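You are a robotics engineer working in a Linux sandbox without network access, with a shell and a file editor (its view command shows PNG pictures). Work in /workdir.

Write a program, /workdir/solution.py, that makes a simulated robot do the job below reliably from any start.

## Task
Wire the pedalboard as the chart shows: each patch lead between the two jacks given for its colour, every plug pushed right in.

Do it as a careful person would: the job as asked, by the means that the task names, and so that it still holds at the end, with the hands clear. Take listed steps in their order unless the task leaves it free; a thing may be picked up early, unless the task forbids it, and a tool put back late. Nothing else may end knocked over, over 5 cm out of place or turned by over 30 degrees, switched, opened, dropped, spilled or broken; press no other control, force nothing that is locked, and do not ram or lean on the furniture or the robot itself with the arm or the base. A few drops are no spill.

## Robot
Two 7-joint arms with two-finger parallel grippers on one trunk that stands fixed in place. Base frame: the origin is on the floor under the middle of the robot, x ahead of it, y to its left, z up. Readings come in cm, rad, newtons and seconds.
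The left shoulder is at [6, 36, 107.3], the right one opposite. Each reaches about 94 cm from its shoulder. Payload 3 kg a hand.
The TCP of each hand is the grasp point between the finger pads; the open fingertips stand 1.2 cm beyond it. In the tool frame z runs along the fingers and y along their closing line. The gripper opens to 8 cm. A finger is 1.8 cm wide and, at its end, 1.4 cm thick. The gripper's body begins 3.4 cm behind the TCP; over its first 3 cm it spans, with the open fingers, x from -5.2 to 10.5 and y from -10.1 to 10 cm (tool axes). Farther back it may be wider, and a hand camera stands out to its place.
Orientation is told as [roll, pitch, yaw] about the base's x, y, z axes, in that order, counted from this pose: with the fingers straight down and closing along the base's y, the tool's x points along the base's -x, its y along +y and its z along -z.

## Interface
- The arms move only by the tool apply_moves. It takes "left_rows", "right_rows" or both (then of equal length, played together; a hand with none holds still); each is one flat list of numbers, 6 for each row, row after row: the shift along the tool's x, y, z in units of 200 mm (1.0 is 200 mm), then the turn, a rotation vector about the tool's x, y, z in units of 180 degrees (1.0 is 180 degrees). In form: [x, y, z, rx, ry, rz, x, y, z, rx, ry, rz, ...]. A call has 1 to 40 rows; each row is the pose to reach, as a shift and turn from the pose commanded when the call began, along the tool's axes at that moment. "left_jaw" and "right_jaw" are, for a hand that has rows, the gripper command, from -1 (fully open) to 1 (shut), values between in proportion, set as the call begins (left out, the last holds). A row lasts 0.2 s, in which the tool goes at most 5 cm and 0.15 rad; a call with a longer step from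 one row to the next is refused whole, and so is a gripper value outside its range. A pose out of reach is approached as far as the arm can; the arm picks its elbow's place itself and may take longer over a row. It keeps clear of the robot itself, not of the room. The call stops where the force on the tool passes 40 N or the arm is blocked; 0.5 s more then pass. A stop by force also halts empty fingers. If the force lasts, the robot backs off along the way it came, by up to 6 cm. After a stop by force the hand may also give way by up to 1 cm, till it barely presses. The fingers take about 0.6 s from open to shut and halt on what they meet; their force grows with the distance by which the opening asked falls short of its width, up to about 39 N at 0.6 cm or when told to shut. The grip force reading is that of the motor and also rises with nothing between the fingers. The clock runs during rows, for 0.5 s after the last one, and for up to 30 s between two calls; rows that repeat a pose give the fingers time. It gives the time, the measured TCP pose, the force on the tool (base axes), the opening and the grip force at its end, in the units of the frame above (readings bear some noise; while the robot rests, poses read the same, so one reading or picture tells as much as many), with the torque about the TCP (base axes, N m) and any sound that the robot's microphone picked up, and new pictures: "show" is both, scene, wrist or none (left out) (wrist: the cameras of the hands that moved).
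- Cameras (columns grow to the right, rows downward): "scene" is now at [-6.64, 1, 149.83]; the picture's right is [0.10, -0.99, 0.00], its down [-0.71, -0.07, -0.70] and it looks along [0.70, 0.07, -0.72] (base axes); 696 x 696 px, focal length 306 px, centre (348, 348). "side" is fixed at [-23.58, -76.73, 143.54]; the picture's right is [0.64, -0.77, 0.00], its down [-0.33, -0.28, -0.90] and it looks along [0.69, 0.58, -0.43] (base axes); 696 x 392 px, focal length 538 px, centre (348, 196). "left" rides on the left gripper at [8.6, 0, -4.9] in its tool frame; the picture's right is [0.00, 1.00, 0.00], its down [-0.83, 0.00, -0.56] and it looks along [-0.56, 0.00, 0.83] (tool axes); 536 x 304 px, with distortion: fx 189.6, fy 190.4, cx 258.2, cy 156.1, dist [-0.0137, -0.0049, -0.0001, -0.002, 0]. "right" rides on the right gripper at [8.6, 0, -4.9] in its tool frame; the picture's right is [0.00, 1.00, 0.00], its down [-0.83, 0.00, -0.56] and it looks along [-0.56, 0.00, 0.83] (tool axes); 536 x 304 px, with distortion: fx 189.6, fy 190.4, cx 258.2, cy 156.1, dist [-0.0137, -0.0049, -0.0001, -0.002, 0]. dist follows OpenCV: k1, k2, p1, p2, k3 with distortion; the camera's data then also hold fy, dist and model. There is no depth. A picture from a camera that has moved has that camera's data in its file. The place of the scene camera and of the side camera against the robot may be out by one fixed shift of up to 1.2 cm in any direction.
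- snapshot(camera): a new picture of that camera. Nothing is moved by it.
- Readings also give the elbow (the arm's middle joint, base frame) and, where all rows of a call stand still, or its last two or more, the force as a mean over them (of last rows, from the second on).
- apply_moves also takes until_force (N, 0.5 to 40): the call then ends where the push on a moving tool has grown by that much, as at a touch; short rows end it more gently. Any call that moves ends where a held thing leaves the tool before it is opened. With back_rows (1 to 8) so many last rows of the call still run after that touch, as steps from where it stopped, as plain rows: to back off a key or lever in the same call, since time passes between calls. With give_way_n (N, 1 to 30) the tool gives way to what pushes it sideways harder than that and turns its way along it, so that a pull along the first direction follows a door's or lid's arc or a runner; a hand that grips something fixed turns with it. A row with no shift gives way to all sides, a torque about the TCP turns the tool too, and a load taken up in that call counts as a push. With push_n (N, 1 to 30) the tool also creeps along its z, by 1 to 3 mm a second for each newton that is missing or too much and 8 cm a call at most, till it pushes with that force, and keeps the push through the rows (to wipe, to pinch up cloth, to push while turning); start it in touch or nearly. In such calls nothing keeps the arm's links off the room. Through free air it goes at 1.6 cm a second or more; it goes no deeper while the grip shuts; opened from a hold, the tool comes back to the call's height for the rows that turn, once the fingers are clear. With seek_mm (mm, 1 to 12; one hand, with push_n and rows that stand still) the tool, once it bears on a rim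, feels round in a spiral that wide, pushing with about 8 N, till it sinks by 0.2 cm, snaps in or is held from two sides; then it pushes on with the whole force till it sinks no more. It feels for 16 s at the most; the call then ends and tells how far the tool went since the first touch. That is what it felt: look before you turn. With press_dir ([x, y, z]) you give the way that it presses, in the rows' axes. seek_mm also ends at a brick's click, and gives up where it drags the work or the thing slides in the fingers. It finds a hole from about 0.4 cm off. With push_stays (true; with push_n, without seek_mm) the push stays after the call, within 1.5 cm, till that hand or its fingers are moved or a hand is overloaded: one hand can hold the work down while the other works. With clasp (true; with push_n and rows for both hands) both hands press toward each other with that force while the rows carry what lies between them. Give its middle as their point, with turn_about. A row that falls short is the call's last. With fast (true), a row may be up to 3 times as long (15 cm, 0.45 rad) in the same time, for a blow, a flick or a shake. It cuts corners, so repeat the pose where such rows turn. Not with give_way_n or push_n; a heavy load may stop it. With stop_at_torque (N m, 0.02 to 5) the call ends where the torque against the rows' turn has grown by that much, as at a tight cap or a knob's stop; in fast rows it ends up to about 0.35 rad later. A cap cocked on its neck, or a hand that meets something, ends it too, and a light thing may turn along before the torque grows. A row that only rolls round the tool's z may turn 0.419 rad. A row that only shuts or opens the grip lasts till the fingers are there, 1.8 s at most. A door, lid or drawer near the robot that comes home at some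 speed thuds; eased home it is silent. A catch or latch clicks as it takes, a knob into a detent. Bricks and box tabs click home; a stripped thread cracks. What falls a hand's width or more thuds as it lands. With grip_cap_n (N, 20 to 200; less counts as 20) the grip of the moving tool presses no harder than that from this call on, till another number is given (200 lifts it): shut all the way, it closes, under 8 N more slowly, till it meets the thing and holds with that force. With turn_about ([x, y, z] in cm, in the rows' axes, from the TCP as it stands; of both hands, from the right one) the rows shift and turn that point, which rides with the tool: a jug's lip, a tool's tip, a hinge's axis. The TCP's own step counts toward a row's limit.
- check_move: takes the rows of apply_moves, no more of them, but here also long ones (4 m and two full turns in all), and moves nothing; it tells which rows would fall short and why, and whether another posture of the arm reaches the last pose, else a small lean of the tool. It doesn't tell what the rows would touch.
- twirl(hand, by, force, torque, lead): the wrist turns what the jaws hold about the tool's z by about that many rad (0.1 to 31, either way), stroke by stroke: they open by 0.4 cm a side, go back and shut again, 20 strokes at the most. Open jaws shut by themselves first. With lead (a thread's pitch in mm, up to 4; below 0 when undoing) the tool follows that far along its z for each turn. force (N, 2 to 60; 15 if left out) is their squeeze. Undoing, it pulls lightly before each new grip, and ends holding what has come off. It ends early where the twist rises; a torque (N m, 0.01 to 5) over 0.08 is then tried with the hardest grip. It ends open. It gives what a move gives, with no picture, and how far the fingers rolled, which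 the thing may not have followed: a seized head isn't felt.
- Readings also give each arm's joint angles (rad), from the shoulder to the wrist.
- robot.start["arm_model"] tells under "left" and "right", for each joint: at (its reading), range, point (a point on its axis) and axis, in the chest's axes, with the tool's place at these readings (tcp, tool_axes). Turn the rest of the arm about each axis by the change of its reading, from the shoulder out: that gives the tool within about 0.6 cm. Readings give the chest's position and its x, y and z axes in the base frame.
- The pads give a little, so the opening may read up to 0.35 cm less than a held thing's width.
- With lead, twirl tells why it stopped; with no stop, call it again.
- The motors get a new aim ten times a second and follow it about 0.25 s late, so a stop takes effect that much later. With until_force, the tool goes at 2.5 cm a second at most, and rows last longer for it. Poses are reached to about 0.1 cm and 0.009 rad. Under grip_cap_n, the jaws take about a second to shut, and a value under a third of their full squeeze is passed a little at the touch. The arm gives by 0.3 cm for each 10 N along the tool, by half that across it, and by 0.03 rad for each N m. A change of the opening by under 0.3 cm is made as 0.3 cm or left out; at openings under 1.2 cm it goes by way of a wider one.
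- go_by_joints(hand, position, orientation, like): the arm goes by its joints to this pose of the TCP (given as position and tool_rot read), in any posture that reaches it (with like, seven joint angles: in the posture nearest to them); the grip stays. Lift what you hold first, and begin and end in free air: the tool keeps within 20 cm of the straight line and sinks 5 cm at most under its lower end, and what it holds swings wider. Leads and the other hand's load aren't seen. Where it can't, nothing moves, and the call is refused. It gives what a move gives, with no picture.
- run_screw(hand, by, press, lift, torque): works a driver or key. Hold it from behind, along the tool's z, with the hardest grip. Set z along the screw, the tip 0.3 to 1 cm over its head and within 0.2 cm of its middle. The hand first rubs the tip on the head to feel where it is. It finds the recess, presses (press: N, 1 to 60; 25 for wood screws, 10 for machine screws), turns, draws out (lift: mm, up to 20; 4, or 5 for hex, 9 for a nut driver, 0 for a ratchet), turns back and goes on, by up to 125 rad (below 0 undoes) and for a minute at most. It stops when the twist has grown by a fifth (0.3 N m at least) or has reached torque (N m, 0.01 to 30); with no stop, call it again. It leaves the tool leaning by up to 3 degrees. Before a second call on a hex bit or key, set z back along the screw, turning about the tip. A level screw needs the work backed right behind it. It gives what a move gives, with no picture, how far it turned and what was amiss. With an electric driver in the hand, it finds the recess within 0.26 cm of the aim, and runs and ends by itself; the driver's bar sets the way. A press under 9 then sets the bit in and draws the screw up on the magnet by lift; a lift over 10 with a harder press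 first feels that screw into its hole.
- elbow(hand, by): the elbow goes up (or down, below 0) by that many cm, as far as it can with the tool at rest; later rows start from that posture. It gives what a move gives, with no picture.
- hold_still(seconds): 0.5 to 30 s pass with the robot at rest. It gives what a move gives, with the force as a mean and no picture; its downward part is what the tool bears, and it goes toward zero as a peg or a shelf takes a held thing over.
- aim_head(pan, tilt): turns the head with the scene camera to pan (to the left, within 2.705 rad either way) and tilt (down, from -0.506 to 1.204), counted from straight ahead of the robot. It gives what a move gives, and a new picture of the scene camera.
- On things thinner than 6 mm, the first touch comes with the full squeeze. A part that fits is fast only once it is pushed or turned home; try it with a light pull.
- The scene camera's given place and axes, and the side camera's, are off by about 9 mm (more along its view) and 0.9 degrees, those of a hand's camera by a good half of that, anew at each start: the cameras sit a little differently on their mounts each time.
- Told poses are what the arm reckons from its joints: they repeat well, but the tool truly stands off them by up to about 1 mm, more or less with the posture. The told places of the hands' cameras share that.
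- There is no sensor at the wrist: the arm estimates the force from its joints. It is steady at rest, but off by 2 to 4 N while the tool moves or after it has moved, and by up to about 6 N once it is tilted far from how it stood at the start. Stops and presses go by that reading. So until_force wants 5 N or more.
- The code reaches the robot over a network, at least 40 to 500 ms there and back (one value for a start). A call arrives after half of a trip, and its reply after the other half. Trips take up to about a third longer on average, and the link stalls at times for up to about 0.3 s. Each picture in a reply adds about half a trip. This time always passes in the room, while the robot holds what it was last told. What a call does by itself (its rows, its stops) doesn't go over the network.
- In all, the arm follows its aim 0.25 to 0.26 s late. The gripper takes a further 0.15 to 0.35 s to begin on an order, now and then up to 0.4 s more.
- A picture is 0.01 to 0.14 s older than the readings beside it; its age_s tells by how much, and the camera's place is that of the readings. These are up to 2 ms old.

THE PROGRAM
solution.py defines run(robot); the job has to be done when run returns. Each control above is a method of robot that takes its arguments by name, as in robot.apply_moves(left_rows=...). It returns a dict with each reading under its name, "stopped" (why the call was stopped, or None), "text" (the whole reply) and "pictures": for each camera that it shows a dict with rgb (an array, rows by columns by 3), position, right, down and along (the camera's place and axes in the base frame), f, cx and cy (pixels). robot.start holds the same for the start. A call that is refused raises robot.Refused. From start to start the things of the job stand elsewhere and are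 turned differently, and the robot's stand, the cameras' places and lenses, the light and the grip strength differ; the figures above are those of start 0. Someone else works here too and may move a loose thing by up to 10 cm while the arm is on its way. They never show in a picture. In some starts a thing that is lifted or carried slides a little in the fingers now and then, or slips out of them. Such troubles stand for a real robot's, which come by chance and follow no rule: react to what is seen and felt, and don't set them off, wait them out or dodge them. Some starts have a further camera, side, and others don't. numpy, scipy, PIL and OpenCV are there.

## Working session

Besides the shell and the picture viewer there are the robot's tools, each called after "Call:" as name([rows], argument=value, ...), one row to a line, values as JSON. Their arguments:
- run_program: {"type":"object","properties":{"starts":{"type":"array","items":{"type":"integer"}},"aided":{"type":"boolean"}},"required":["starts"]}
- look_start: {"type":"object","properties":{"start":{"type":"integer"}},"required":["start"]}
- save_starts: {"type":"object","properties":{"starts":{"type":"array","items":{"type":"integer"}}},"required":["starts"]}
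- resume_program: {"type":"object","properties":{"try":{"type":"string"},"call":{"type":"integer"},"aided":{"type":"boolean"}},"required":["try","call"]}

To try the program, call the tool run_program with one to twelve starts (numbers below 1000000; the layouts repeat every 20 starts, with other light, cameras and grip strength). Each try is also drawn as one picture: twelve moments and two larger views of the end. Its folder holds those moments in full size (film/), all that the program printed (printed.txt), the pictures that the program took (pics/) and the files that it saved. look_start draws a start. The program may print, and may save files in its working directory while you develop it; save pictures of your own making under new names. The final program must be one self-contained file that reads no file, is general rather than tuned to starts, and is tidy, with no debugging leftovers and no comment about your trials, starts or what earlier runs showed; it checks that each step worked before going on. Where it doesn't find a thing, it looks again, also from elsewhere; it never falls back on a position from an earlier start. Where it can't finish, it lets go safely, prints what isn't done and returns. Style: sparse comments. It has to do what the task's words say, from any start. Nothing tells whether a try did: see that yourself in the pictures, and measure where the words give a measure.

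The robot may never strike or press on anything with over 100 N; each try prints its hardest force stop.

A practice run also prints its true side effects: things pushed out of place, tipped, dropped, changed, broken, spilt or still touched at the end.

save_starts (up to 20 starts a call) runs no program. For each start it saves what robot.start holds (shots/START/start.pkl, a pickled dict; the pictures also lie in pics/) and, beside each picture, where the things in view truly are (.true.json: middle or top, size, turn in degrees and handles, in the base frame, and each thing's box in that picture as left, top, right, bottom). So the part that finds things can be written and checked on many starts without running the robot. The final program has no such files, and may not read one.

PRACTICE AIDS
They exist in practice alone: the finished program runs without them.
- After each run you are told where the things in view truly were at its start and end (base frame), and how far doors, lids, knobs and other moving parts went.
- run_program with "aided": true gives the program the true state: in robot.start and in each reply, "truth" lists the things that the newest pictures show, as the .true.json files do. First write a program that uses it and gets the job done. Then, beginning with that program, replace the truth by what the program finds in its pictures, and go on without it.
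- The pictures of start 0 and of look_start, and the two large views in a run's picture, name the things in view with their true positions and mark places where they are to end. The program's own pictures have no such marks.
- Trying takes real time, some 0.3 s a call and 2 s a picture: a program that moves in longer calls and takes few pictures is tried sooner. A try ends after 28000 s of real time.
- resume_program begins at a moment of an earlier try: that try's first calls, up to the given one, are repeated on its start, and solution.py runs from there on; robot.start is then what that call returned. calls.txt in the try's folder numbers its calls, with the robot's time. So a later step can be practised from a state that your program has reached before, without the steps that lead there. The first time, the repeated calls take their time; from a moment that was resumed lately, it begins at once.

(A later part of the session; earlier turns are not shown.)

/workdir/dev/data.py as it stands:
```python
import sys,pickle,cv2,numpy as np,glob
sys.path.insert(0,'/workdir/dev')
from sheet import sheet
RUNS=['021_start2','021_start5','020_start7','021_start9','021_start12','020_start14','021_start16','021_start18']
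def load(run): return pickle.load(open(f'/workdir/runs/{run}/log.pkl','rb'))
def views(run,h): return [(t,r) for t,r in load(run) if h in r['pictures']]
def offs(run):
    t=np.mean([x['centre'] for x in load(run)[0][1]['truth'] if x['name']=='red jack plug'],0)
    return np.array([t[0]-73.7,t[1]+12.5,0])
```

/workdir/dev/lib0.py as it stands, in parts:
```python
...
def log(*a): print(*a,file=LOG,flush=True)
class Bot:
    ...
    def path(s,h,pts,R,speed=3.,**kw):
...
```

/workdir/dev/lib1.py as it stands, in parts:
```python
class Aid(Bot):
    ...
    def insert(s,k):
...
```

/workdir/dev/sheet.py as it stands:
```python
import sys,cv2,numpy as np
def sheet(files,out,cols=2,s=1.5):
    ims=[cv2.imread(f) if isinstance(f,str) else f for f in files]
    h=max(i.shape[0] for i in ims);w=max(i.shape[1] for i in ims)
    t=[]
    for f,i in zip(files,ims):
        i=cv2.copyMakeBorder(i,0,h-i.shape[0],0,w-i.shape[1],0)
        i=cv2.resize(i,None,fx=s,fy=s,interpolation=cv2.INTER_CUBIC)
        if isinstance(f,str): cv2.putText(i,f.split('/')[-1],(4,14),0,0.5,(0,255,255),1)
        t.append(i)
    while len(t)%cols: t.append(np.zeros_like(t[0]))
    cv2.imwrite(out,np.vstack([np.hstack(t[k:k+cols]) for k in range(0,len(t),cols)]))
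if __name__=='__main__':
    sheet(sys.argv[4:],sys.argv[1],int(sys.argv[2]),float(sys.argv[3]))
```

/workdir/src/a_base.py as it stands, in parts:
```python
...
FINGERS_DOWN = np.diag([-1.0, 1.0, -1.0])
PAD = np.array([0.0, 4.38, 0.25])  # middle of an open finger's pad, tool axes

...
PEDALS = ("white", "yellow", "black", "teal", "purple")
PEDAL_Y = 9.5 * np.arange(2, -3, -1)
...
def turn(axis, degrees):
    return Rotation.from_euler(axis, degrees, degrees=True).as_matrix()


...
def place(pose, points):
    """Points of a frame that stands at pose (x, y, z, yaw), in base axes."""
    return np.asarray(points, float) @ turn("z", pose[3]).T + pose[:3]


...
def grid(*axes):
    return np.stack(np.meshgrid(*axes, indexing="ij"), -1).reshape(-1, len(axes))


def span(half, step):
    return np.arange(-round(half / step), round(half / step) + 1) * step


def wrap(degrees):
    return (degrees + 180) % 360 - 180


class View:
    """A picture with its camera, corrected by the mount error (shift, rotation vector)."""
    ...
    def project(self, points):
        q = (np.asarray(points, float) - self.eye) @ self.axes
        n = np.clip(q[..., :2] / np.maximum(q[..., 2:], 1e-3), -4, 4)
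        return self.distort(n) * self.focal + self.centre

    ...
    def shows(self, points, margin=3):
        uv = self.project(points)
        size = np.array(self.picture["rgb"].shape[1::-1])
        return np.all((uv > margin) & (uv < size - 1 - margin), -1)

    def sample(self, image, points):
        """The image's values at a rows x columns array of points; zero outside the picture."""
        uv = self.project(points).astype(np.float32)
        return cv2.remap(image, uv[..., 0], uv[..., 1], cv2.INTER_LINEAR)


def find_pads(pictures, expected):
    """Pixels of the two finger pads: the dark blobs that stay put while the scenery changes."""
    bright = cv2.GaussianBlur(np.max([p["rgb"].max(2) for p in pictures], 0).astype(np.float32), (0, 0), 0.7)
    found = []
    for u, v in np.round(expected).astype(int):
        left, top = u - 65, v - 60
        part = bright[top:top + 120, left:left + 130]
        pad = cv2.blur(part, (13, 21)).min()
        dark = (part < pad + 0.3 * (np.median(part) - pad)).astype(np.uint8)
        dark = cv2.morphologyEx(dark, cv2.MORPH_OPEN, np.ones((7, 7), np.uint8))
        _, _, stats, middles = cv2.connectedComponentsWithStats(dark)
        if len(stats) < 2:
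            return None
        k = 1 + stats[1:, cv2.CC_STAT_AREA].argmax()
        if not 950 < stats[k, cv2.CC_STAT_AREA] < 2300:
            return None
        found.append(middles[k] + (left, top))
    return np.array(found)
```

```bash
cd /workdir; sed -i 's/PAD = np.array(\[0.0, 4.38, 0.25\])/PAD = np.array([0.2, 4.38, 0.06])/' src/a_base.py; cat >> src/a_base.py <<'E'


def white_balance(pictures):
    """Channel gains that turn the bright, nearly colourless parts of the room grey."""
    rgb = np.concatenate([p["rgb"][::4, ::4].reshape(-1, 3) for p in pictures]).astype(float) + 1
    rgb = rgb[(rgb.min(1) > np.percentile(rgb.min(1), 60)) & (rgb.max(1) < 250)]
    grey = np.median(rgb / rgb.mean(1, keepdims=True), 0)
    return 1 / grey
E
cat > dev/cal.py <<'E'
import sys;sys.path.insert(0,'/workdir/dev');sys.path.insert(0,'/workdir/src')
from data import *
from a_base import *
np.set_printoptions(precision=2,suppress=True,linewidth=200)
def tool(r,h): return np.array(r[h+'_position']),Rotation.from_euler('xyz',r[h+'_tool_rot']).as_matrix()@FINGERS_DOWN
def padmount(run,h):
    V=views(run,h);op=[r for t,r in V if r[h+'_grip_width']>7.9]
    r0=op[0];p,R=tool(r0,h);pads=p+np.array([PAD*[1,-1,1],PAD])@R.T
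    pic0=r0['pictures'][h]
    uv=find_pads([r['pictures'][h] for r in op],View(pic0).project(pads))
    f=least_squares(lambda m:np.r_[(View(pic0,m).project(pads)-uv).ravel()/0.3,m[:3]/0.4,m[3:]/0.006],np.zeros(6))
    return f.x,white_balance([r['pictures'][h] for r in op])
E
cat > dev/c2.py <<'E'
from cal import *
import matplotlib;matplotlib.use('Agg');import matplotlib.pyplot as plt
D={}
for run in RUNS:
  o=offs(run)
  for h in ('left','right','scene'):
    if h=='scene': m=np.zeros(6);g=white_balance([load(run)[2][1]['pictures']['scene']])
    else: m,g=padmount(run,h)
    print(run,h,g,end=';')
    if h=='scene': continue
    for t,r in views(run,h)[2:]:
        v=View(r['pictures'][h],m,g);im=v.rgb
        P=[(x['name'].split()[0],np.array(x['centre'])) for x in load(run)[0][1]['truth'] if 'plug' in x['name']]
        P+=[('p'+c,o+[68.6,33+y+2.9*s,82.9]) for c,y in zip(PEDALS,PEDAL_Y) for s in (-1,1)]+[('p'+c,o+[67,33+y,79.3]) for c,y in zip(PEDALS,PEDAL_Y)]
        P+=[('brown',o+[60,y,75.9]) for y in (15,30,45)]+[('grey',o+[68,y,75.9]) for y in (-12.5,-19.7,-5.3)]+[('rim',o+[54.3,y,75.9]) for y in (15,30,45)]
        for c,p in P:
            u=v.project(p)
            if v.shows(p) and u[1]<200 and np.linalg.norm(p-v.eye)<32: D.setdefault(c,[]).append(v.sample(im,p[None,None])[0,0])
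fig,ax=plt.subplots(1,2,figsize=(16,8))
for c,a in D.items():
    a=np.array(a);l=np.log(a+10);x=(l[:,0]-l[:,1])/2**.5;y=(l[:,0]+l[:,1]-2*l[:,2])/6**.5
    col={'white':'pink','pwhite':'pink','rim':'orange','pyellow':'olive','yellow':'gold'}.get(c,c.lstrip('p') if c!='ppurple' else 'purple')
    ax[0].scatter(x,y,s=6,c=col);ax[1].scatter(np.degrees(np.arctan2(y,x)),a.max(1),s=6,c=col)
    print('\n',c,len(a),np.percentile(np.degrees(np.arctan2(y,x)),[5,50,95]),np.percentile(np.hypot(x,y),[5,50,95]),np.percentile(a.max(1),[5,50,95]),end='')
ax[0].grid();ax[1].grid();plt.tight_layout();plt.savefig('/workdir/v/a.png',dpi=80)
E
cd dev; python3 c2.py
```

```text
Traceback (most recent call last):
  File "/workdir/dev/c2.py", line 2, in <module>
    import matplotlib;matplotlib.use('Agg');import matplotlib.pyplot as plt
    ^^^^^^^^^^^^^^^^^
ModuleNotFoundError: No module named 'matplotlib'
```

```bash
cd /workdir/dev; python3 - <<'E'
s=open('c2.py').read()
s=s.replace("import matplotlib;matplotlib.use('Agg');import matplotlib.pyplot as plt\n","").replace("fig,ax=plt.subplots(1,2,figsize=(16,8))\n","")
s='\n'.join(l for l in s.split('\n') if not l.strip().startswith(('ax[','col=')))
s=s.replace("[5,50,95]","[2,10,50,90,98]").replace("print(run,h,g,end=';')","pass")
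open('c2.py','w').write(s)
E
python3 c2.py
```

```text
 rim 142 [60.35 63.1  67.4  69.71 71.91] [0.14 0.2  0.32 0.51 0.61] [ 38.63  49.17 112.99 166.93 186.78]
 pwhite 64 [-132.48 -116.34   31.19   71.03   81.13] [0.01 0.01 0.02 0.09 0.12] [ 65.49  88.23 145.41 186.39 205.91]
 pyellow 71 [68.69 77.62 80.3  82.07 82.7 ] [0.67 0.73 0.89 1.14 1.2 ] [ 57.43  73.   138.48 181.53 191.49]
 pblack 62 [-128.09 -103.83   47.76   65.18   80.72] [0.01 0.02 0.09 0.21 0.24] [  4.8    5.83  24.9  123.49 157.57]
 pteal 61 [-174.04 -166.06 -157.84 -139.14  159.64] [0.12 0.2  0.57 0.81 0.84] [ 24.79  31.42  73.21 131.33 159.19]
 brown 120 [58.6  59.36 61.74 64.47 69.01] [0.15 0.16 0.19 0.34 0.38] [ 37.36  46.25 102.91 129.19 137.06]
 ppurple 68 [-78.23 -68.48 -56.32 -42.8  -25.33] [0.1  0.14 0.45 0.61 0.66] [ 33.65  44.24  85.35 163.59 223.39]
 grey 150 [-150.87   30.58   77.25  125.92  150.07] [0.   0.01 0.02 0.11 0.16] [ 40.58  49.76 130.72 145.73 154.98]
 red 111 [32.32 34.03 35.66 37.22 38.35] [0.87 0.91 0.99 1.07 1.12] [ 47.57  55.22 108.17 156.07 168.79]
 yellow 56 [79.33 79.98 81.2  84.62 85.41] [0.8  0.82 0.93 0.99 1.05] [ 73.76  78.89 106.91 180.68 182.62]
 blue 77 [-119.36 -118.6  -116.76 -112.81 -109.13] [0.61 0.72 0.81 0.85 0.88] [ 69.24  77.79 132.31 168.47 182.85]
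 green 84 [145.9  150.58 158.28 166.87 168.31] [0.49 0.51 0.6  0.64 0.67] [ 30.2   35.36  65.3  127.04 132.33]
 white 108 [-111.   -104.5    51.52   73.08   80.93] [0.01 0.01 0.03 0.08 0.1 ] [ 87.38 101.94 156.55 204.42 219.33]
```

```bash
cd /workdir/dev; python3 - <<'E'
from cal import *
import json
for n in (3,18):
  for cam in ('scene','left','right','side'):
    try: T=json.load(open(f'/workdir/shots/{n}/pics/000_{cam}.true.json'))
    except: continue
    for t in [v for v in T.values() if isinstance(v,list)][0] if isinstance(T,dict) else T:
        if isinstance(t,dict) and ('chart' in t['name'] or 'pedalb' in t['name']): print(n,{k:v for k,v in t.items() if k!='box'})
ims=[]
for run in ('020_start14','021_start12','021_start9'):
    o=offs(run);m,g=padmount(run,'right');V=dict(views(run,'right'))
    v=View(V['v1']['pictures']['right'],m,g)
    lean=np.radians(14.0);e=np.array([np.sin(lean),0,np.cos(lean)])
    a=span(23,0.06);b=np.arange(31,-1,-0.06)
    pts=o+[80.6,-12.5,75]+a[None,:,None]*[0,-1,0]+b[:,None,None]*e
    im=np.clip(v.sample(v.rgb,pts),0,255).astype(np.uint8)[...,::-1].copy()
    for k in range(0,31,5): cv2.putText(im,'-%d'%k,(0,int((31-k)/0.06)+4),0,0.4,(0,0,255),1)
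    ims.append(im)
run='020_start7';o=offs(run);m,g=padmount(run,'right');V=dict(views(run,'right'))
v=View(V['r4']['pictures']['right'],m,g)
a=span(11.4,0.03);b=span(7.7,0.03)
pts=o+[72.6,-9,76.6]+a[None,:,None]*[0,-1,0]+b[:,None,None]*[-1,0,0]
im=np.clip(v.sample(v.rgb,pts),0,255).astype(np.uint8)[...,::-1].copy()
for s in (4.5,1.45,-1.45,-2.25): cv2.line(im,(0,int((7.7-s)/0.03)),(760,int((7.7-s)/0.03)),(255,255,0),1)
ims.append(im)
sheet(ims,'/workdir/v/a.png',2,1)
E
```

```text
3 {'name': 'pedalboard', 'centre': [72.8, 33.0, 80.1], 'size': [48.0, 11.6, 8.5], 'yaw': -90.0, 'tilt': 0, 'foot_top_z': [75.9, 84.4]}
3 {'name': 'pedalboard', 'centre': [72.8, 33.0, 80.1], 'size': [48.0, 11.6, 8.5], 'yaw': -90.0, 'tilt': 0, 'foot_top_z': [75.9, 84.4]}
3 {'name': 'pedalboard', 'centre': [72.8, 33.0, 80.1], 'size': [48.0, 11.6, 8.5], 'yaw': -90.0, 'tilt': 0, 'foot_top_z': [75.9, 84.4]}
3 {'name': 'pedalboard', 'centre': [72.8, 33.0, 80.1], 'size': [48.0, 11.6, 8.5], 'yaw': -90.0, 'tilt': 0, 'foot_top_z': [75.9, 84.4]}
18 {'name': 'wiring chart', 'centre': [77.9, -17.5, 89.3], 'size': [42.0, 14.5, 28.7], 'yaw': -90.0, 'tilt': 0, 'foot_top_z': [75.0, 103.7]}
18 {'name': 'wiring chart', 'centre': [77.9, -17.5, 89.3], 'size': [42.0, 14.5, 28.7], 'yaw': -90.0, 'tilt': 0, 'foot_top_z': [75.0, 103.7]}
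18 {'name': 'wiring chart', 'centre': [77.9, -17.5, 89.3], 'size': [42.0, 14.5, 28.7], 'yaw': -90.0, 'tilt': 0, 'foot_top_z': [75.0, 103.7]}
18 {'name': 'wiring chart', 'centre': [77.9, -17.5, 89.3], 'size': [42.0, 14.5, 28.7], 'yaw': -90.0, 'tilt': 0, 'foot_top_z': [75.0, 103.7]}
```

View /workdir/v/a.png

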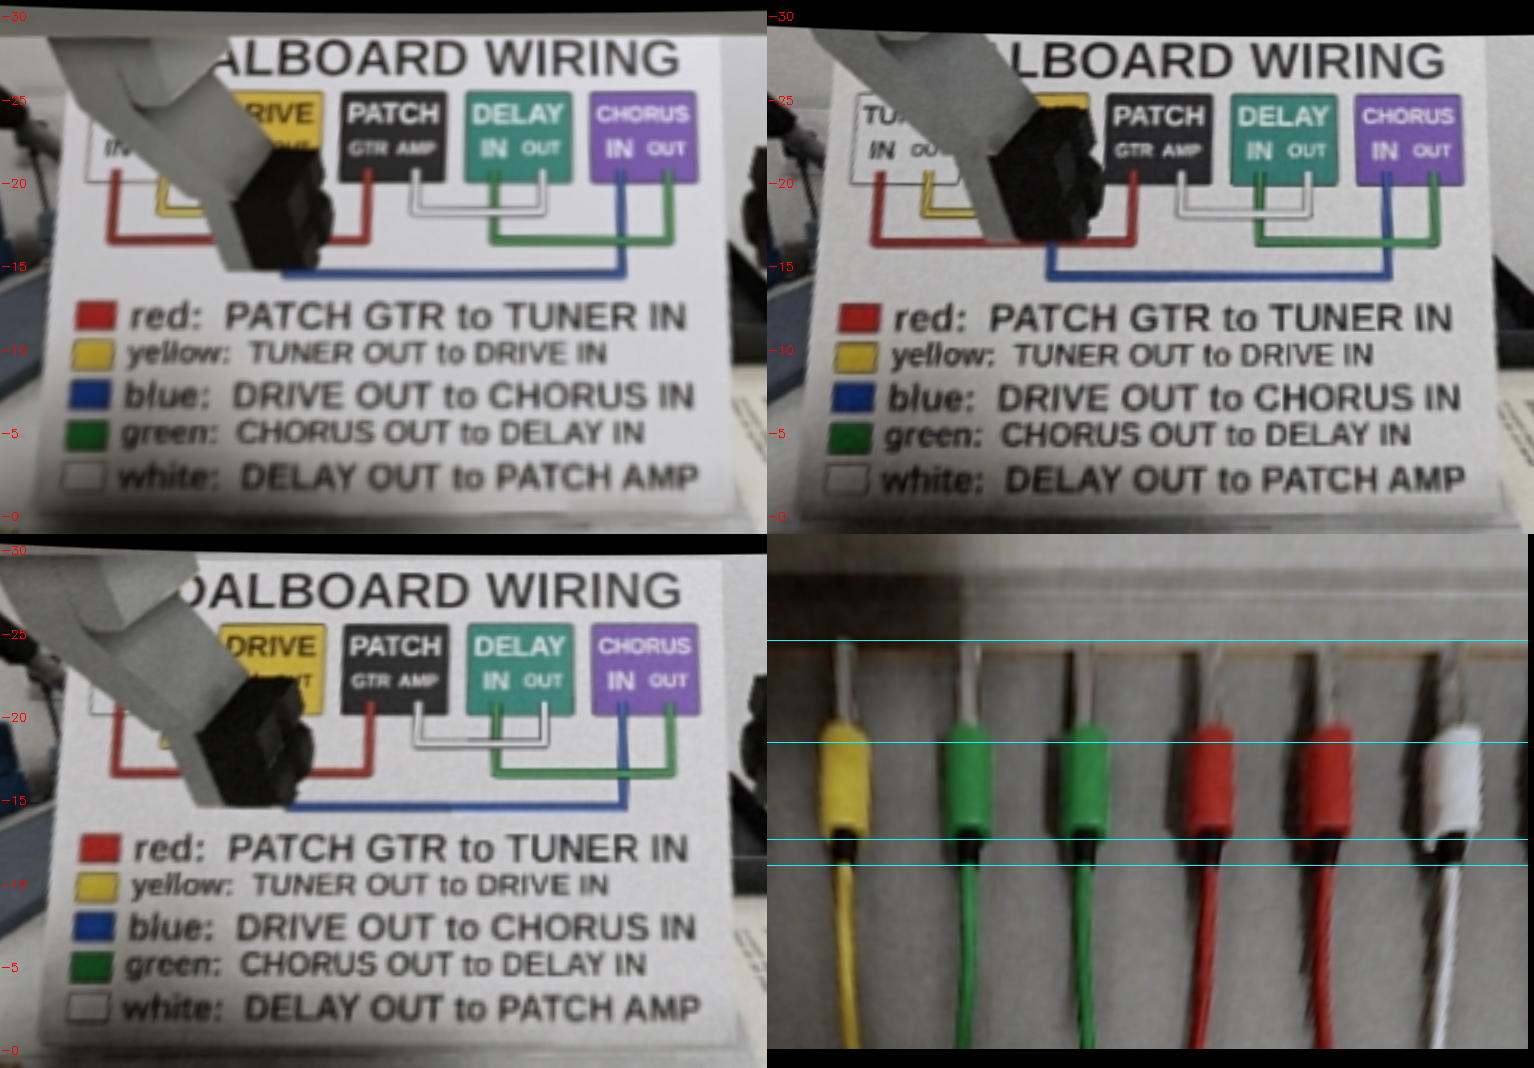

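```bash
cd /workdir; cat > src/b_see.py <<'E'


# Hue (degrees), hue tolerance and full strength of each colour in log-chroma space.
TINTS = {"red": (35, 14, 0.85), "yellow": (81, 14, 0.8), "green": (158, 24, 0.5),
         "teal": (202, 24, 0.55), "blue": (243, 22, 0.65), "purple": (304, 28, 0.42)}
LEADS = ("red", "yellow", "green", "blue", "white")


def chroma(rgb):
    r, g, b = np.moveaxis(np.log(rgb + 10), -1, 0)
    return (r - g) / 2 ** 0.5 + 1j * (r + g - 2 * b) / 6 ** 0.5


def tint(rgb, colour):
    hue, tolerance, full = TINTS[colour]
    c = chroma(rgb)
    off = wrap(np.angle(c, deg=True) - hue) / tolerance
    floor = 0.55 if colour == "yellow" else 0.35  # wood is a pale yellow
    return (np.clip((abs(c) / full - floor) / (1 - floor), 0, 1) * np.exp(-off ** 4)).astype(np.float32)


def box(x, y, z):
    return grid(x, y, z).astype(float)


def rod(start, end, radius):
    a = np.linspace(0, 2 * np.pi, 16, endpoint=False)
    return np.array([[x, radius * np.cos(t), radius * np.sin(t)] for x in (start, end) for t in a])


# A model lists, for each map, its weight, the convex parts that show in it and those that hide it.
PEDAL_MODEL = {c: (1 / 3, [box((0, 11.6), (y - 3.55, y + 3.55), (-2.0, 2.6))], [])
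               for c, y in zip(PEDALS, PEDAL_Y) if c in TINTS}

# The chart's frame lies in the middle box of its diagram.
CHART_LEAN = turn("y", 20)
CHART_Y = 8.25 * np.arange(2, -3, -1)
CHART_MODEL = {c: (1 / 3, [box((0,), (y - 3.45, y + 3.45), (-2.95, 2.95)) @ CHART_LEAN.T], [])
               for c, y in zip(PEDALS, CHART_Y) if c in TINTS}
CHART_HEIGHT = 20.8

# A plug's frame lies in the middle of its coloured body, with x toward the tip.
PLUG_RADIUS = 0.7
PLUG_SHOULDER = 1.45
PLUG_TIP = 4.5
BODY = rod(-PLUG_SHOULDER, PLUG_SHOULDER, PLUG_RADIUS)
RELIEF = rod(-2.25, -PLUG_SHOULDER, 0.38)
PLUG_MODEL = {"body": (0.7, [BODY, rod(-3.4, -2.25, 0.22)], [RELIEF]), "dark": (0.3, [RELIEF], [])}


def level_grid(centre, reach, step):
    x, y = span(reach[0], step), span(reach[1], step)
    return centre + np.stack(np.broadcast_arrays(x[:, None], y[None, :], 0.0), -1)


def outline(view, parts, plane):
    """Mask of convex parts as the camera sees them on a level grid."""
    mask = np.zeros(plane.shape[:2], np.uint8)
    corner, step = plane[0, 0], plane[0, 1, 1] - plane[0, 0, 1]
    for part in parts:
        d = part - view.eye
        flat = view.eye + d * (corner[2] - view.eye[2]) / np.minimum(d[:, 2:], -0.5)
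        hull = cv2.convexHull(((flat - corner)[:, 1::-1] / step).astype(np.float32))
        cv2.fillConvexPoly(mask, np.round(hull * 16).astype(np.int32), 1, shift=4)
    return mask


def search(view, model, maps, centre, reach, yaws, step, size, rim):
    """Score a model's silhouette round centre; gives the places, their scores and best yaws."""
    plane = level_grid(centre, np.add(reach, size), step)
    window = level_grid(centre, size, step)
    images = maps(view, plane, step)
    disc = cv2.getStructuringElement(cv2.MORPH_ELLIPSE, (2 * round(rim / step) + 1,) * 2)
    scores = []
    for yaw in yaws:
        pose, score = np.r_[centre, yaw], 0
        for name, (weight, shown, hidden) in model.items():
            inside = outline(view, [place(pose, p) for p in shown], window)
            inside &= 1 - outline(view, [place(pose, p) for p in hidden], window)
            around = cv2.dilate(inside, disc) - inside
            kernel = inside / max(inside.sum(), 1) - around / max(around.sum(), 1)
            score = score + weight * cv2.matchTemplate(images[name], kernel.astype(np.float32), cv2.TM_CCORR)
        scores.append(score)
    rows, columns = scores[0].shape
    places = plane[len(window) // 2:, window.shape[1] // 2:][:rows, :columns]
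    return places, np.max(scores, 0), np.asarray(yaws)[np.argmax(scores, 0)]


def best_of(places, scores, yaws):
    k = np.unravel_index(scores.argmax(), scores.shape)
    return float(scores[k]), np.r_[places[k], yaws[k]]


def find_row(view, model, centre, reach, heights, yaws, step):
    """Score and pose of the pedals, or of their boxes on the chart."""
    tints = {c: tint(view.rgb, c) for c in model}

    def maps(view, plane, _):
        return {c: view.sample(image, plane) for c, image in tints.items()}

    def best(centre, reach, heights, yaws, step):
        found = []
        for z in heights:
            along = view.eye + (centre - view.eye) * (z - view.eye[2]) / (centre[2] - view.eye[2])
            found.append(best_of(*search(view, model, maps, along, reach, yaws, step, (30, 32), 1.6)))
        return max(found, key=lambda f: f[0])

    _, pose = best(np.asarray(centre, float), reach, heights, yaws, step)
    rise = (heights[1] - heights[0]) * span(0.67, 0.33) if len(heights) > 1 else np.zeros(1)
    return best(pose[:3], (3, 3), pose[2] + rise, pose[3] + span(3, 1.5), step / 2)


def plug_maps(colour, hidden):
    def maps(view, plane, step):
        rgb = view.sample(view.rgb, plane)
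        usable = view.shows(plane) & (view.project(plane)[..., 1] < view.tips)
        usable &= outline(view, hidden, plane) == 0
        light = np.log(rgb.max(-1) + 10)
        shrink = step / 0.3
        small = cv2.resize(np.where(usable, light, np.median(light)), None, fx=shrink, fy=shrink,
                           interpolation=cv2.INTER_AREA)
        ground = cv2.medianBlur((small * 45).astype(np.uint8), 15) / np.float32(45)
        ground = cv2.resize(ground, light.shape[::-1])
        pale = np.clip(1.6 - abs(chroma(rgb)) / 0.15, 0, 1)
        if colour == "white":
            body = np.clip((light - ground) / 0.2, 0, 1) * pale
        else:
            body = tint(rgb, colour)
        dark = np.clip((ground - light - 0.3) / 0.6, 0, 1) * np.clip(2 - abs(chroma(rgb)) / 0.3, 0, 1)
        return {"body": (body * usable).astype(np.float32), "dark": (dark * usable).astype(np.float32)}
    return maps


def fit_plug(view, colour, pose, hidden=(), reach=0.9):
    return best_of(*search(view, PLUG_MODEL, plug_maps(colour, hidden), pose[:3], (reach, reach),
                           pose[3] + span(15, 3), 0.05, (4.6, 4.6), 0.45))


def find_plugs(view, colour, centre, reach, hidden=(), count=3):
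    """The likeliest plugs of a colour that lie level round centre, as (score, pose), best first."""
    places, scores, yaws = search(view, PLUG_MODEL, plug_maps(colour, hidden), centre, reach,
                                  np.arange(-180, 180, 15), 0.15, (4.6, 4.6), 0.45)
    found = []
    for _ in range(count):
        score, pose = best_of(places, scores, yaws)
        if score < 0.15:
            break
        scores[np.linalg.norm(places - pose[:3], axis=-1) < 1.3] = 0
        score, pose = fit_plug(view, colour, pose, hidden, 0.5)
        if all(np.linalg.norm(pose[:3] - other[:3]) > 1.3 for _, other in found):
            found.append((score, pose))
    return sorted(found, key=lambda f: -f[0])
E
cat > dev/mod.py <<'E'
from cal import *
import time
exec(open('/workdir/src/b_see.py').read())
def mk(r,h,m,g):
    v=View(r['pictures'][h],m,g)
    if h!='scene':
        p,R=tool(r,h);v.tips=v.project(p+R@[0.9,0,1.2])[1]-3
    return v
E
cat > dev/c3.py <<'E'
from mod import *
for run in RUNS:
    o=offs(run);L=load(run);pic=L[2][1]['pictures']['scene'];v=View(pic,gain=white_balance([pic]))
    t=time.time()
    s,p=find_row(v,PEDAL_MODEL,[65,0,80],(30,55),np.arange(68,94,3.),span(16,8),0.8)
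    print(run,'%.2f'%s,p-np.r_[o+[67,33,80.3],0],'%.1fs'%(time.time()-t),end=' ')
    s,c=find_row(v,CHART_MODEL,[85,0,96.7],(30,55),[96.7],span(16,8),0.8)
    print('chart %.2f'%s,c-np.r_[o+[89.6,-12.5,96.7],0])
    for h,tags in (('left',('v1','v3','v6','v7')),('right',('r1',))):
        m,g=padmount(run,h);V=dict(views(run,h))
        for tag in tags:
            t=time.time();v=mk(V[tag],h,m,g)
            s,q=find_row(v,PEDAL_MODEL,p[:3],(8,8),p[2]+span(4,1) if tag=='v1' else [80.3],span(12,4),0.5)
            print('   ',tag,'%.2f'%s,q-np.r_[o+[67,33,80.3],0],'%.1fs'%(time.time()-t),end='')
    print()
E
cd dev; python3 c3.py
```

```text
021_start2 0.67 [ 1.  -2.  -0.3 -1.5] 0.4s chart 0.40 [-38.   38.3   0.    0. ]
    v1 0.54 [-0.34 -0.24  0.03  1.5 ] 0.5s    v3 0.35 [-0.04 -0.18  0.    0.  ] 0.1s    v6 0.64 [ 0.12 -0.22  0.    0.  ] 0.1s    v7 0.54 [ 0.05 -0.26  0.    0.  ] 0.1s    r1 0.58 [-0.12  0.25  0.    0.  ] 0.1s
021_start5 0.68 [-2.8  0.4 -0.3  0. ] 0.4s chart 0.41 [-3.   0.7  0.   3. ]
    v1 0.56 [ 0.11 -0.34  0.03  0.  ] 0.5s    v3 0.37 [-0.5  -0.35  0.    1.5 ] 0.1s    v6 0.66 [ 0.11 -0.1   0.    0.  ] 0.1s    v7 0.56 [ 0.05 -0.4   0.    0.  ] 0.1s    r1 0.64 [-0.37 -0.12  0.    0.  ] 0.1s
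020_start7 0.69 [-0.47  0.99 -1.29 -1.5 ] 0.4s chart 0.38 [-4.4   0.95 -0.    1.5 ]
    v1 0.54 [-0.41 -0.04 -0.29 -1.5 ] 0.6s    v3 0.35 [-0.42 -0.09  0.    0.  ] 0.1s    v6 0.66 [-0.17 -0.05  0.    0.  ] 0.1s    v7 0.55 [-0.95 -0.21  0.    1.5 ] 0.1s    r1 0.59 [-0.37 -0.12  0.    0.  ] 0.1s
021_start9 0.68 [ 1.6  -1.55 -0.3   0.  ] 0.4s chart 0.41 [-38.6   36.35  -0.    -3.  ]
    v1 0.62 [-0.15 -0.05 -0.3   0.  ] 0.6s    v3 0.39 [-1.27  0.    0.    0.  ] 0.1s    v6 0.63 [-0.3  -0.03  0.    0.  ] 0.1s    v7 0.53 [-0.11 -0.07  0.    0.  ] 0.1s    r1 0.60 [-0.26 -0.04  0.    0.  ] 0.1s
021_start12 0.70 [-0.4  -0.15 -0.3  -1.5 ] 0.4s chart 0.54 [-3.    0.55 -0.    1.5 ]
    v1 0.59 [-0.15  0.1  -0.3   0.  ] 0.5s    v3 0.39 [-0.42 -0.15  0.    1.5 ] 0.1s    v6 0.68 [-0.02  0.1   0.    0.  ] 0.1s    v7 0.60 [-0.08 -0.2   0.    0.  ] 0.1s    r1 0.64 [-0.25  0.09  0.   -1.5 ] 0.1s
020_start14 0.69 [ 0.4   2.25 -0.3   0.  ] 0.4s chart 0.39 [-37.    42.95   0.     0.  ]
    v1 0.55 [-0.1  0.  -0.3  0. ] 0.6s    v3 0.37 [-0.11  0.18  0.   -1.  ] 0.1s    v6 0.66 [-0.22  0.22  0.    0.  ] 0.1s    v7 0.58 [-0.29  0.17  0.    0.  ] 0.1s    r1 0.63 [-0.44 -0.03  0.    0.  ] 0.1s
021_start16 0.67 [ 0.4  1.8 -0.3  0. ] 0.4s chart 0.51 [-1.   2.1  0.   0. ]
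    v1 0.61 [ 0.05 -0.2   0.03  0.  ] 0.6s    v3 0.42 [-0.17 -0.25  0.    1.5 ] 0.1s    v6 0.68 [ 0.02 -0.22  0.    0.  ] 0.1s    v7 0.59 [ 0.2  -0.26  0.    0.  ] 0.1s    r1 0.62 [-0.2  -0.23  0.    0.  ] 0.1s
021_start18 0.71 [-2.   4.8 -0.3  0. ] 0.4s chart 0.43 [-2.6  3.5  0.   0. ]
    v1 0.54 [-0.83  1.3   0.03  0.  ] 0.6s    v3 0.36 [-0.47  1.44  0.    0.  ] 0.1s    v6 0.66 [-0.35  1.5   0.    0.  ] 0.1s    v7 0.57 [-0.67  1.45  0.    0.  ] 0.1s    r1 0.60 [-0.07  1.98  0.    0.  ] 0.1s
```

```bash
cd /workdir/dev; cat > c4.py <<'E'
from mod import *
res={}
for run in RUNS:
    o=offs(run);L=load(run);h='right';m,g=padmount(run,h);V=dict(views(run,h))
    P=[(x['name'].split()[0],np.array(x['centre'])-[1.1,0,0]) for x in L[0][1]['truth'] if 'plug' in x['name']]
    pb=np.r_[o+[67,33,80.3],0]
    hidden=[place(pb,box((-1,12),(-24,24),(-4.4,3))),o+box((79,95),(-35,10),(75,80))]
    for tag in ('v2','r4','v3','r5'):
        v=mk(V[tag],h,m,g);line=''
        for c in LEADS:
            T=[p for cc,p in P if cc==c];t=time.time()
            if abs(np.mean(T,0)[1]-v.eye[1])>(16 if tag in('v2','r4') else 6): continue
            F=find_plugs(v,c,np.r_[np.mean(T,0)[:2]-[4,0],76.6],(11,13),hidden,4)
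            line+=' '+c[0]+':'
            for s,q in F:
                d=min((q[:3]-p for p in T),key=np.linalg.norm)
                if np.linalg.norm(d)<1: res.setdefault((tag,c),[]).append([s,d[0],d[1],q[3]]);line+=' %.2f'%s
                else: line+=' (%.2f)'%s
        print(run,tag,line,'%.1fs'%(time.time()-t))
for k,a in res.items():
    a=np.array(a);print(k,len(a),'min %.2f'%a[:,0].min(),a.mean(0),a.std(0),abs(a).max(0))
E
python3 c4.py
```

```text
021_start2 v2  r: 0.61 0.57 g: 0.69 0.68 (0.35) b: 0.65 0.63 w: 0.73 0.71 (0.45) 0.3s
021_start2 r4  r: 0.57 0.56 y: 0.49 0.43 g: 0.67 0.64 w: 0.57 0.53 (0.45) (0.33) 0.3s
021_start2 v3  b: 0.68 0.66 w: 0.74 0.70 (0.44) 0.3s
021_start2 r5  r: 0.62 0.62 0.0s
021_start5 v2  r: 0.58 0.56 g: 0.66 0.65 (0.34) b: 0.61 0.60 w: 0.71 0.68 0.3s
021_start5 r4  r: 0.57 0.57 y: 0.46 0.46 g: 0.64 0.64 w: 0.56 0.53 (0.42) 0.3s
021_start5 v3  b: 0.68 0.66 (0.33) w: 0.72 0.70 (0.50) 0.2s
021_start5 r5  r: 0.63 0.60 g: 0.67 0.60 0.0s
020_start7 v2  r: 0.64 0.62 g: 0.70 0.70 b: 0.67 0.66 w: 0.75 0.73 0.3s
020_start7 r4  r: 0.61 0.60 y: 0.55 0.54 g: 0.68 0.66 w: 0.61 0.56 (0.44) (0.36) 0.2s
020_start7 v3  b: 0.71 0.69 w: 0.72 0.70 (0.43) (0.40) 0.3s
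020_start7 r5  r: 0.65 0.65 g: 0.60 0.58 (0.28) 0.0s
021_start9 v2  r: 0.62 0.61 g: 0.70 0.66 b: 0.65 0.63 w: 0.75 0.72 0.3s
021_start9 r4  r: 0.62 0.59 y: 0.52 0.48 g: 0.67 0.65 w: 0.60 0.58 (0.41) (0.34) 0.2s
021_start9 v3  b: 0.69 0.66 w: 0.75 0.69 (0.38) 0.2s
021_start9 r5  r: 0.65 0.64 g: 0.70 0.65 0.0s
021_start12 v2  r: 0.67 0.64 g: 0.71 0.69 b: 0.65 0.64 w: 0.75 0.73 0.2s
021_start12 r4  r: 0.61 0.60 y: 0.56 0.56 g: 0.68 0.68 w: 0.57 0.55 (0.41) (0.34) 0.3s
021_start12 v3  b: 0.69 0.67 w: 0.71 0.70 (0.46) (0.44) 0.3s
021_start12 r5  r: 0.66 0.63 g: 0.67 0.64 (0.30) 0.0s
020_start14 v2  r: 0.60 0.59 g: 0.68 0.66 (0.34) b: 0.65 0.63 w: 0.74 0.71 0.3s
020_start14 r4  r: 0.61 0.58 y: 0.51 0.49 g: 0.68 0.67 w: 0.59 0.57 (0.44) (0.33) 0.3s
020_start14 v3  b: 0.68 0.66 w: 0.75 0.71 (0.41) 0.3s
020_start14 r5  r: 0.63 0.62 g: 0.66 0.62 0.0s
021_start16 v2  r: 0.65 0.64 g: 0.71 0.71 b: 0.65 0.64 w: 0.76 0.71 0.3s
021_start16 r4  r: 0.62 0.61 y: 0.55 0.54 g: 0.69 0.69 w: 0.59 0.56 (0.44) (0.35) 0.3s
021_start16 v3  b: 0.71 0.69 w: 0.75 0.72 (0.46) (0.40) 0.3s
021_start16 r5  r: 0.66 0.65 g: 0.71 0.69 0.0s
021_start18 v2  r: 0.65 0.63 g: 0.73 0.73 b: 0.67 0.64 w: 0.77 0.76 0.5s
021_start18 r4  r: 0.63 0.61 y: 0.59 0.55 g: 0.70 0.69 w: 0.60 0.55 (0.45) (0.35) 0.3s
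021_start18 v3  b: 0.71 0.69 w: 0.72 0.72 (0.43) (0.41) 0.3s
021_start18 r5  r: 0.66 0.62 g: 0.70 0.63 0.0s
('v2', 'red') 16 min 0.56 [ 0.62 -0.04 -0.04  0.75] [0.03 0.1  0.1  1.3 ] [0.67 0.15 0.2  3.  ]
('v2', 'green') 16 min 0.65 [ 0.69 -0.02 -0.08  1.69] [0.02 0.1  0.11 1.49] [0.73 0.2  0.25 3.  ]
('v2', 'blue') 16 min 0.60 [ 0.64 -0.06  0.02 -1.69] [0.02 0.14 0.09 1.49] [0.67 0.25 0.15 3.  ]
('v2', 'white') 16 min 0.68 [ 0.73  0.14 -0.06 -0.19] [0.02 0.13 0.07 0.73] [0.77 0.4  0.2  3.  ]
('r4', 'red') 16 min 0.56 [  0.6   -0.02   0.06 -22.5 ] [ 0.02  0.25  0.08 55.01] [  0.63   0.55   0.2  168.  ]
('r4', 'yellow') 16 min 0.43 [ 0.52 -0.11 -0.01  0.19] [0.04 0.18 0.08 1.29] [0.59 0.3  0.15 3.  ]
('r4', 'green') 16 min 0.64 [ 0.67 -0.04  0.02 -0.75] [0.02 0.13 0.06 1.3 ] [0.7  0.25 0.1  3.  ]
('r4', 'white') 16 min 0.53 [ 0.57  0.22 -0.33 -6.38] [0.02 0.19 0.11 1.8 ] [0.61 0.6  0.55 9.  ]
('v3', 'blue') 16 min 0.66 [ 0.68  0.09 -0.01 -2.44] [0.02 0.1  0.08 1.17] [0.71 0.25 0.15 3.  ]
('v3', 'white') 16 min 0.69 [0.72 0.24 0.03 0.19] [0.02 0.09 0.07 0.73] [0.75 0.45 0.2  3.  ]
('r5', 'red') 16 min 0.60 [ 0.64  0.07 -0.01 -1.31] [0.02 0.1  0.06 1.49] [0.66 0.2  0.1  3.  ]
('r5', 'green') 14 min 0.58 [ 0.65  0.13 -0.05  1.71] [0.04 0.08 0.05 1.48] [0.71 0.25 0.15 3.  ]
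```

```bash
cd /workdir/dev; cat >> mod.py <<'E'
def draw(v,F,im=None,s=3,col=(0,255,255)):
    if im is None: im=cv2.resize(np.clip(v.rgb*1.3,0,255).astype(np.uint8)[...,::-1].copy(),None,fx=s,fy=s,interpolation=cv2.INTER_CUBIC)
    for sc,q in F:
        for part in (BODY,RELIEF,rod(1.45,4.5,0.3)):
            u=((v.project(place(q,part))+0.5)*s-0.5).astype(np.float32)
            cv2.polylines(im,[np.round(cv2.convexHull(u)).astype(np.int32)],True,col,1)
        u=(v.project(q[:3])*s).astype(int);cv2.putText(im,'%.2f'%sc,(int(u[0])+12,int(u[1])),0,0.45,col,1)
    return im
E
python3 - <<'E'
from mod import *
ims=[]
for run,tag in (('021_start5','v3'),('021_start2','r4'),('021_start2','v2'),('021_start16','r4')):
    o=offs(run);L=load(run);h='right';m,g=padmount(run,h);V=dict(views(run,h))
    P=[(x['name'].split()[0],np.array(x['centre'])-[1.1,0,0]) for x in L[0][1]['truth'] if 'plug' in x['name']]
    pb=np.r_[o+[67,33,80.3],0]
    hidden=[place(pb,box((-1,12),(-24,24),(-4.4,3))),o+box((79,95),(-35,10),(75,80))]
    v=mk(V[tag],h,m,g);im=None
    for c in ('white','red'):
        T=[p for cc,p in P if cc==c]
        im=draw(v,find_plugs(v,c,np.r_[np.mean(T,0)[:2]-[4,0],76.6],(11,13),hidden,4),im)
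    ims.append(im[200:700,400:1250])
sheet(ims,'/workdir/v/a.png',2,1)
E
```

```text
(no output)
```

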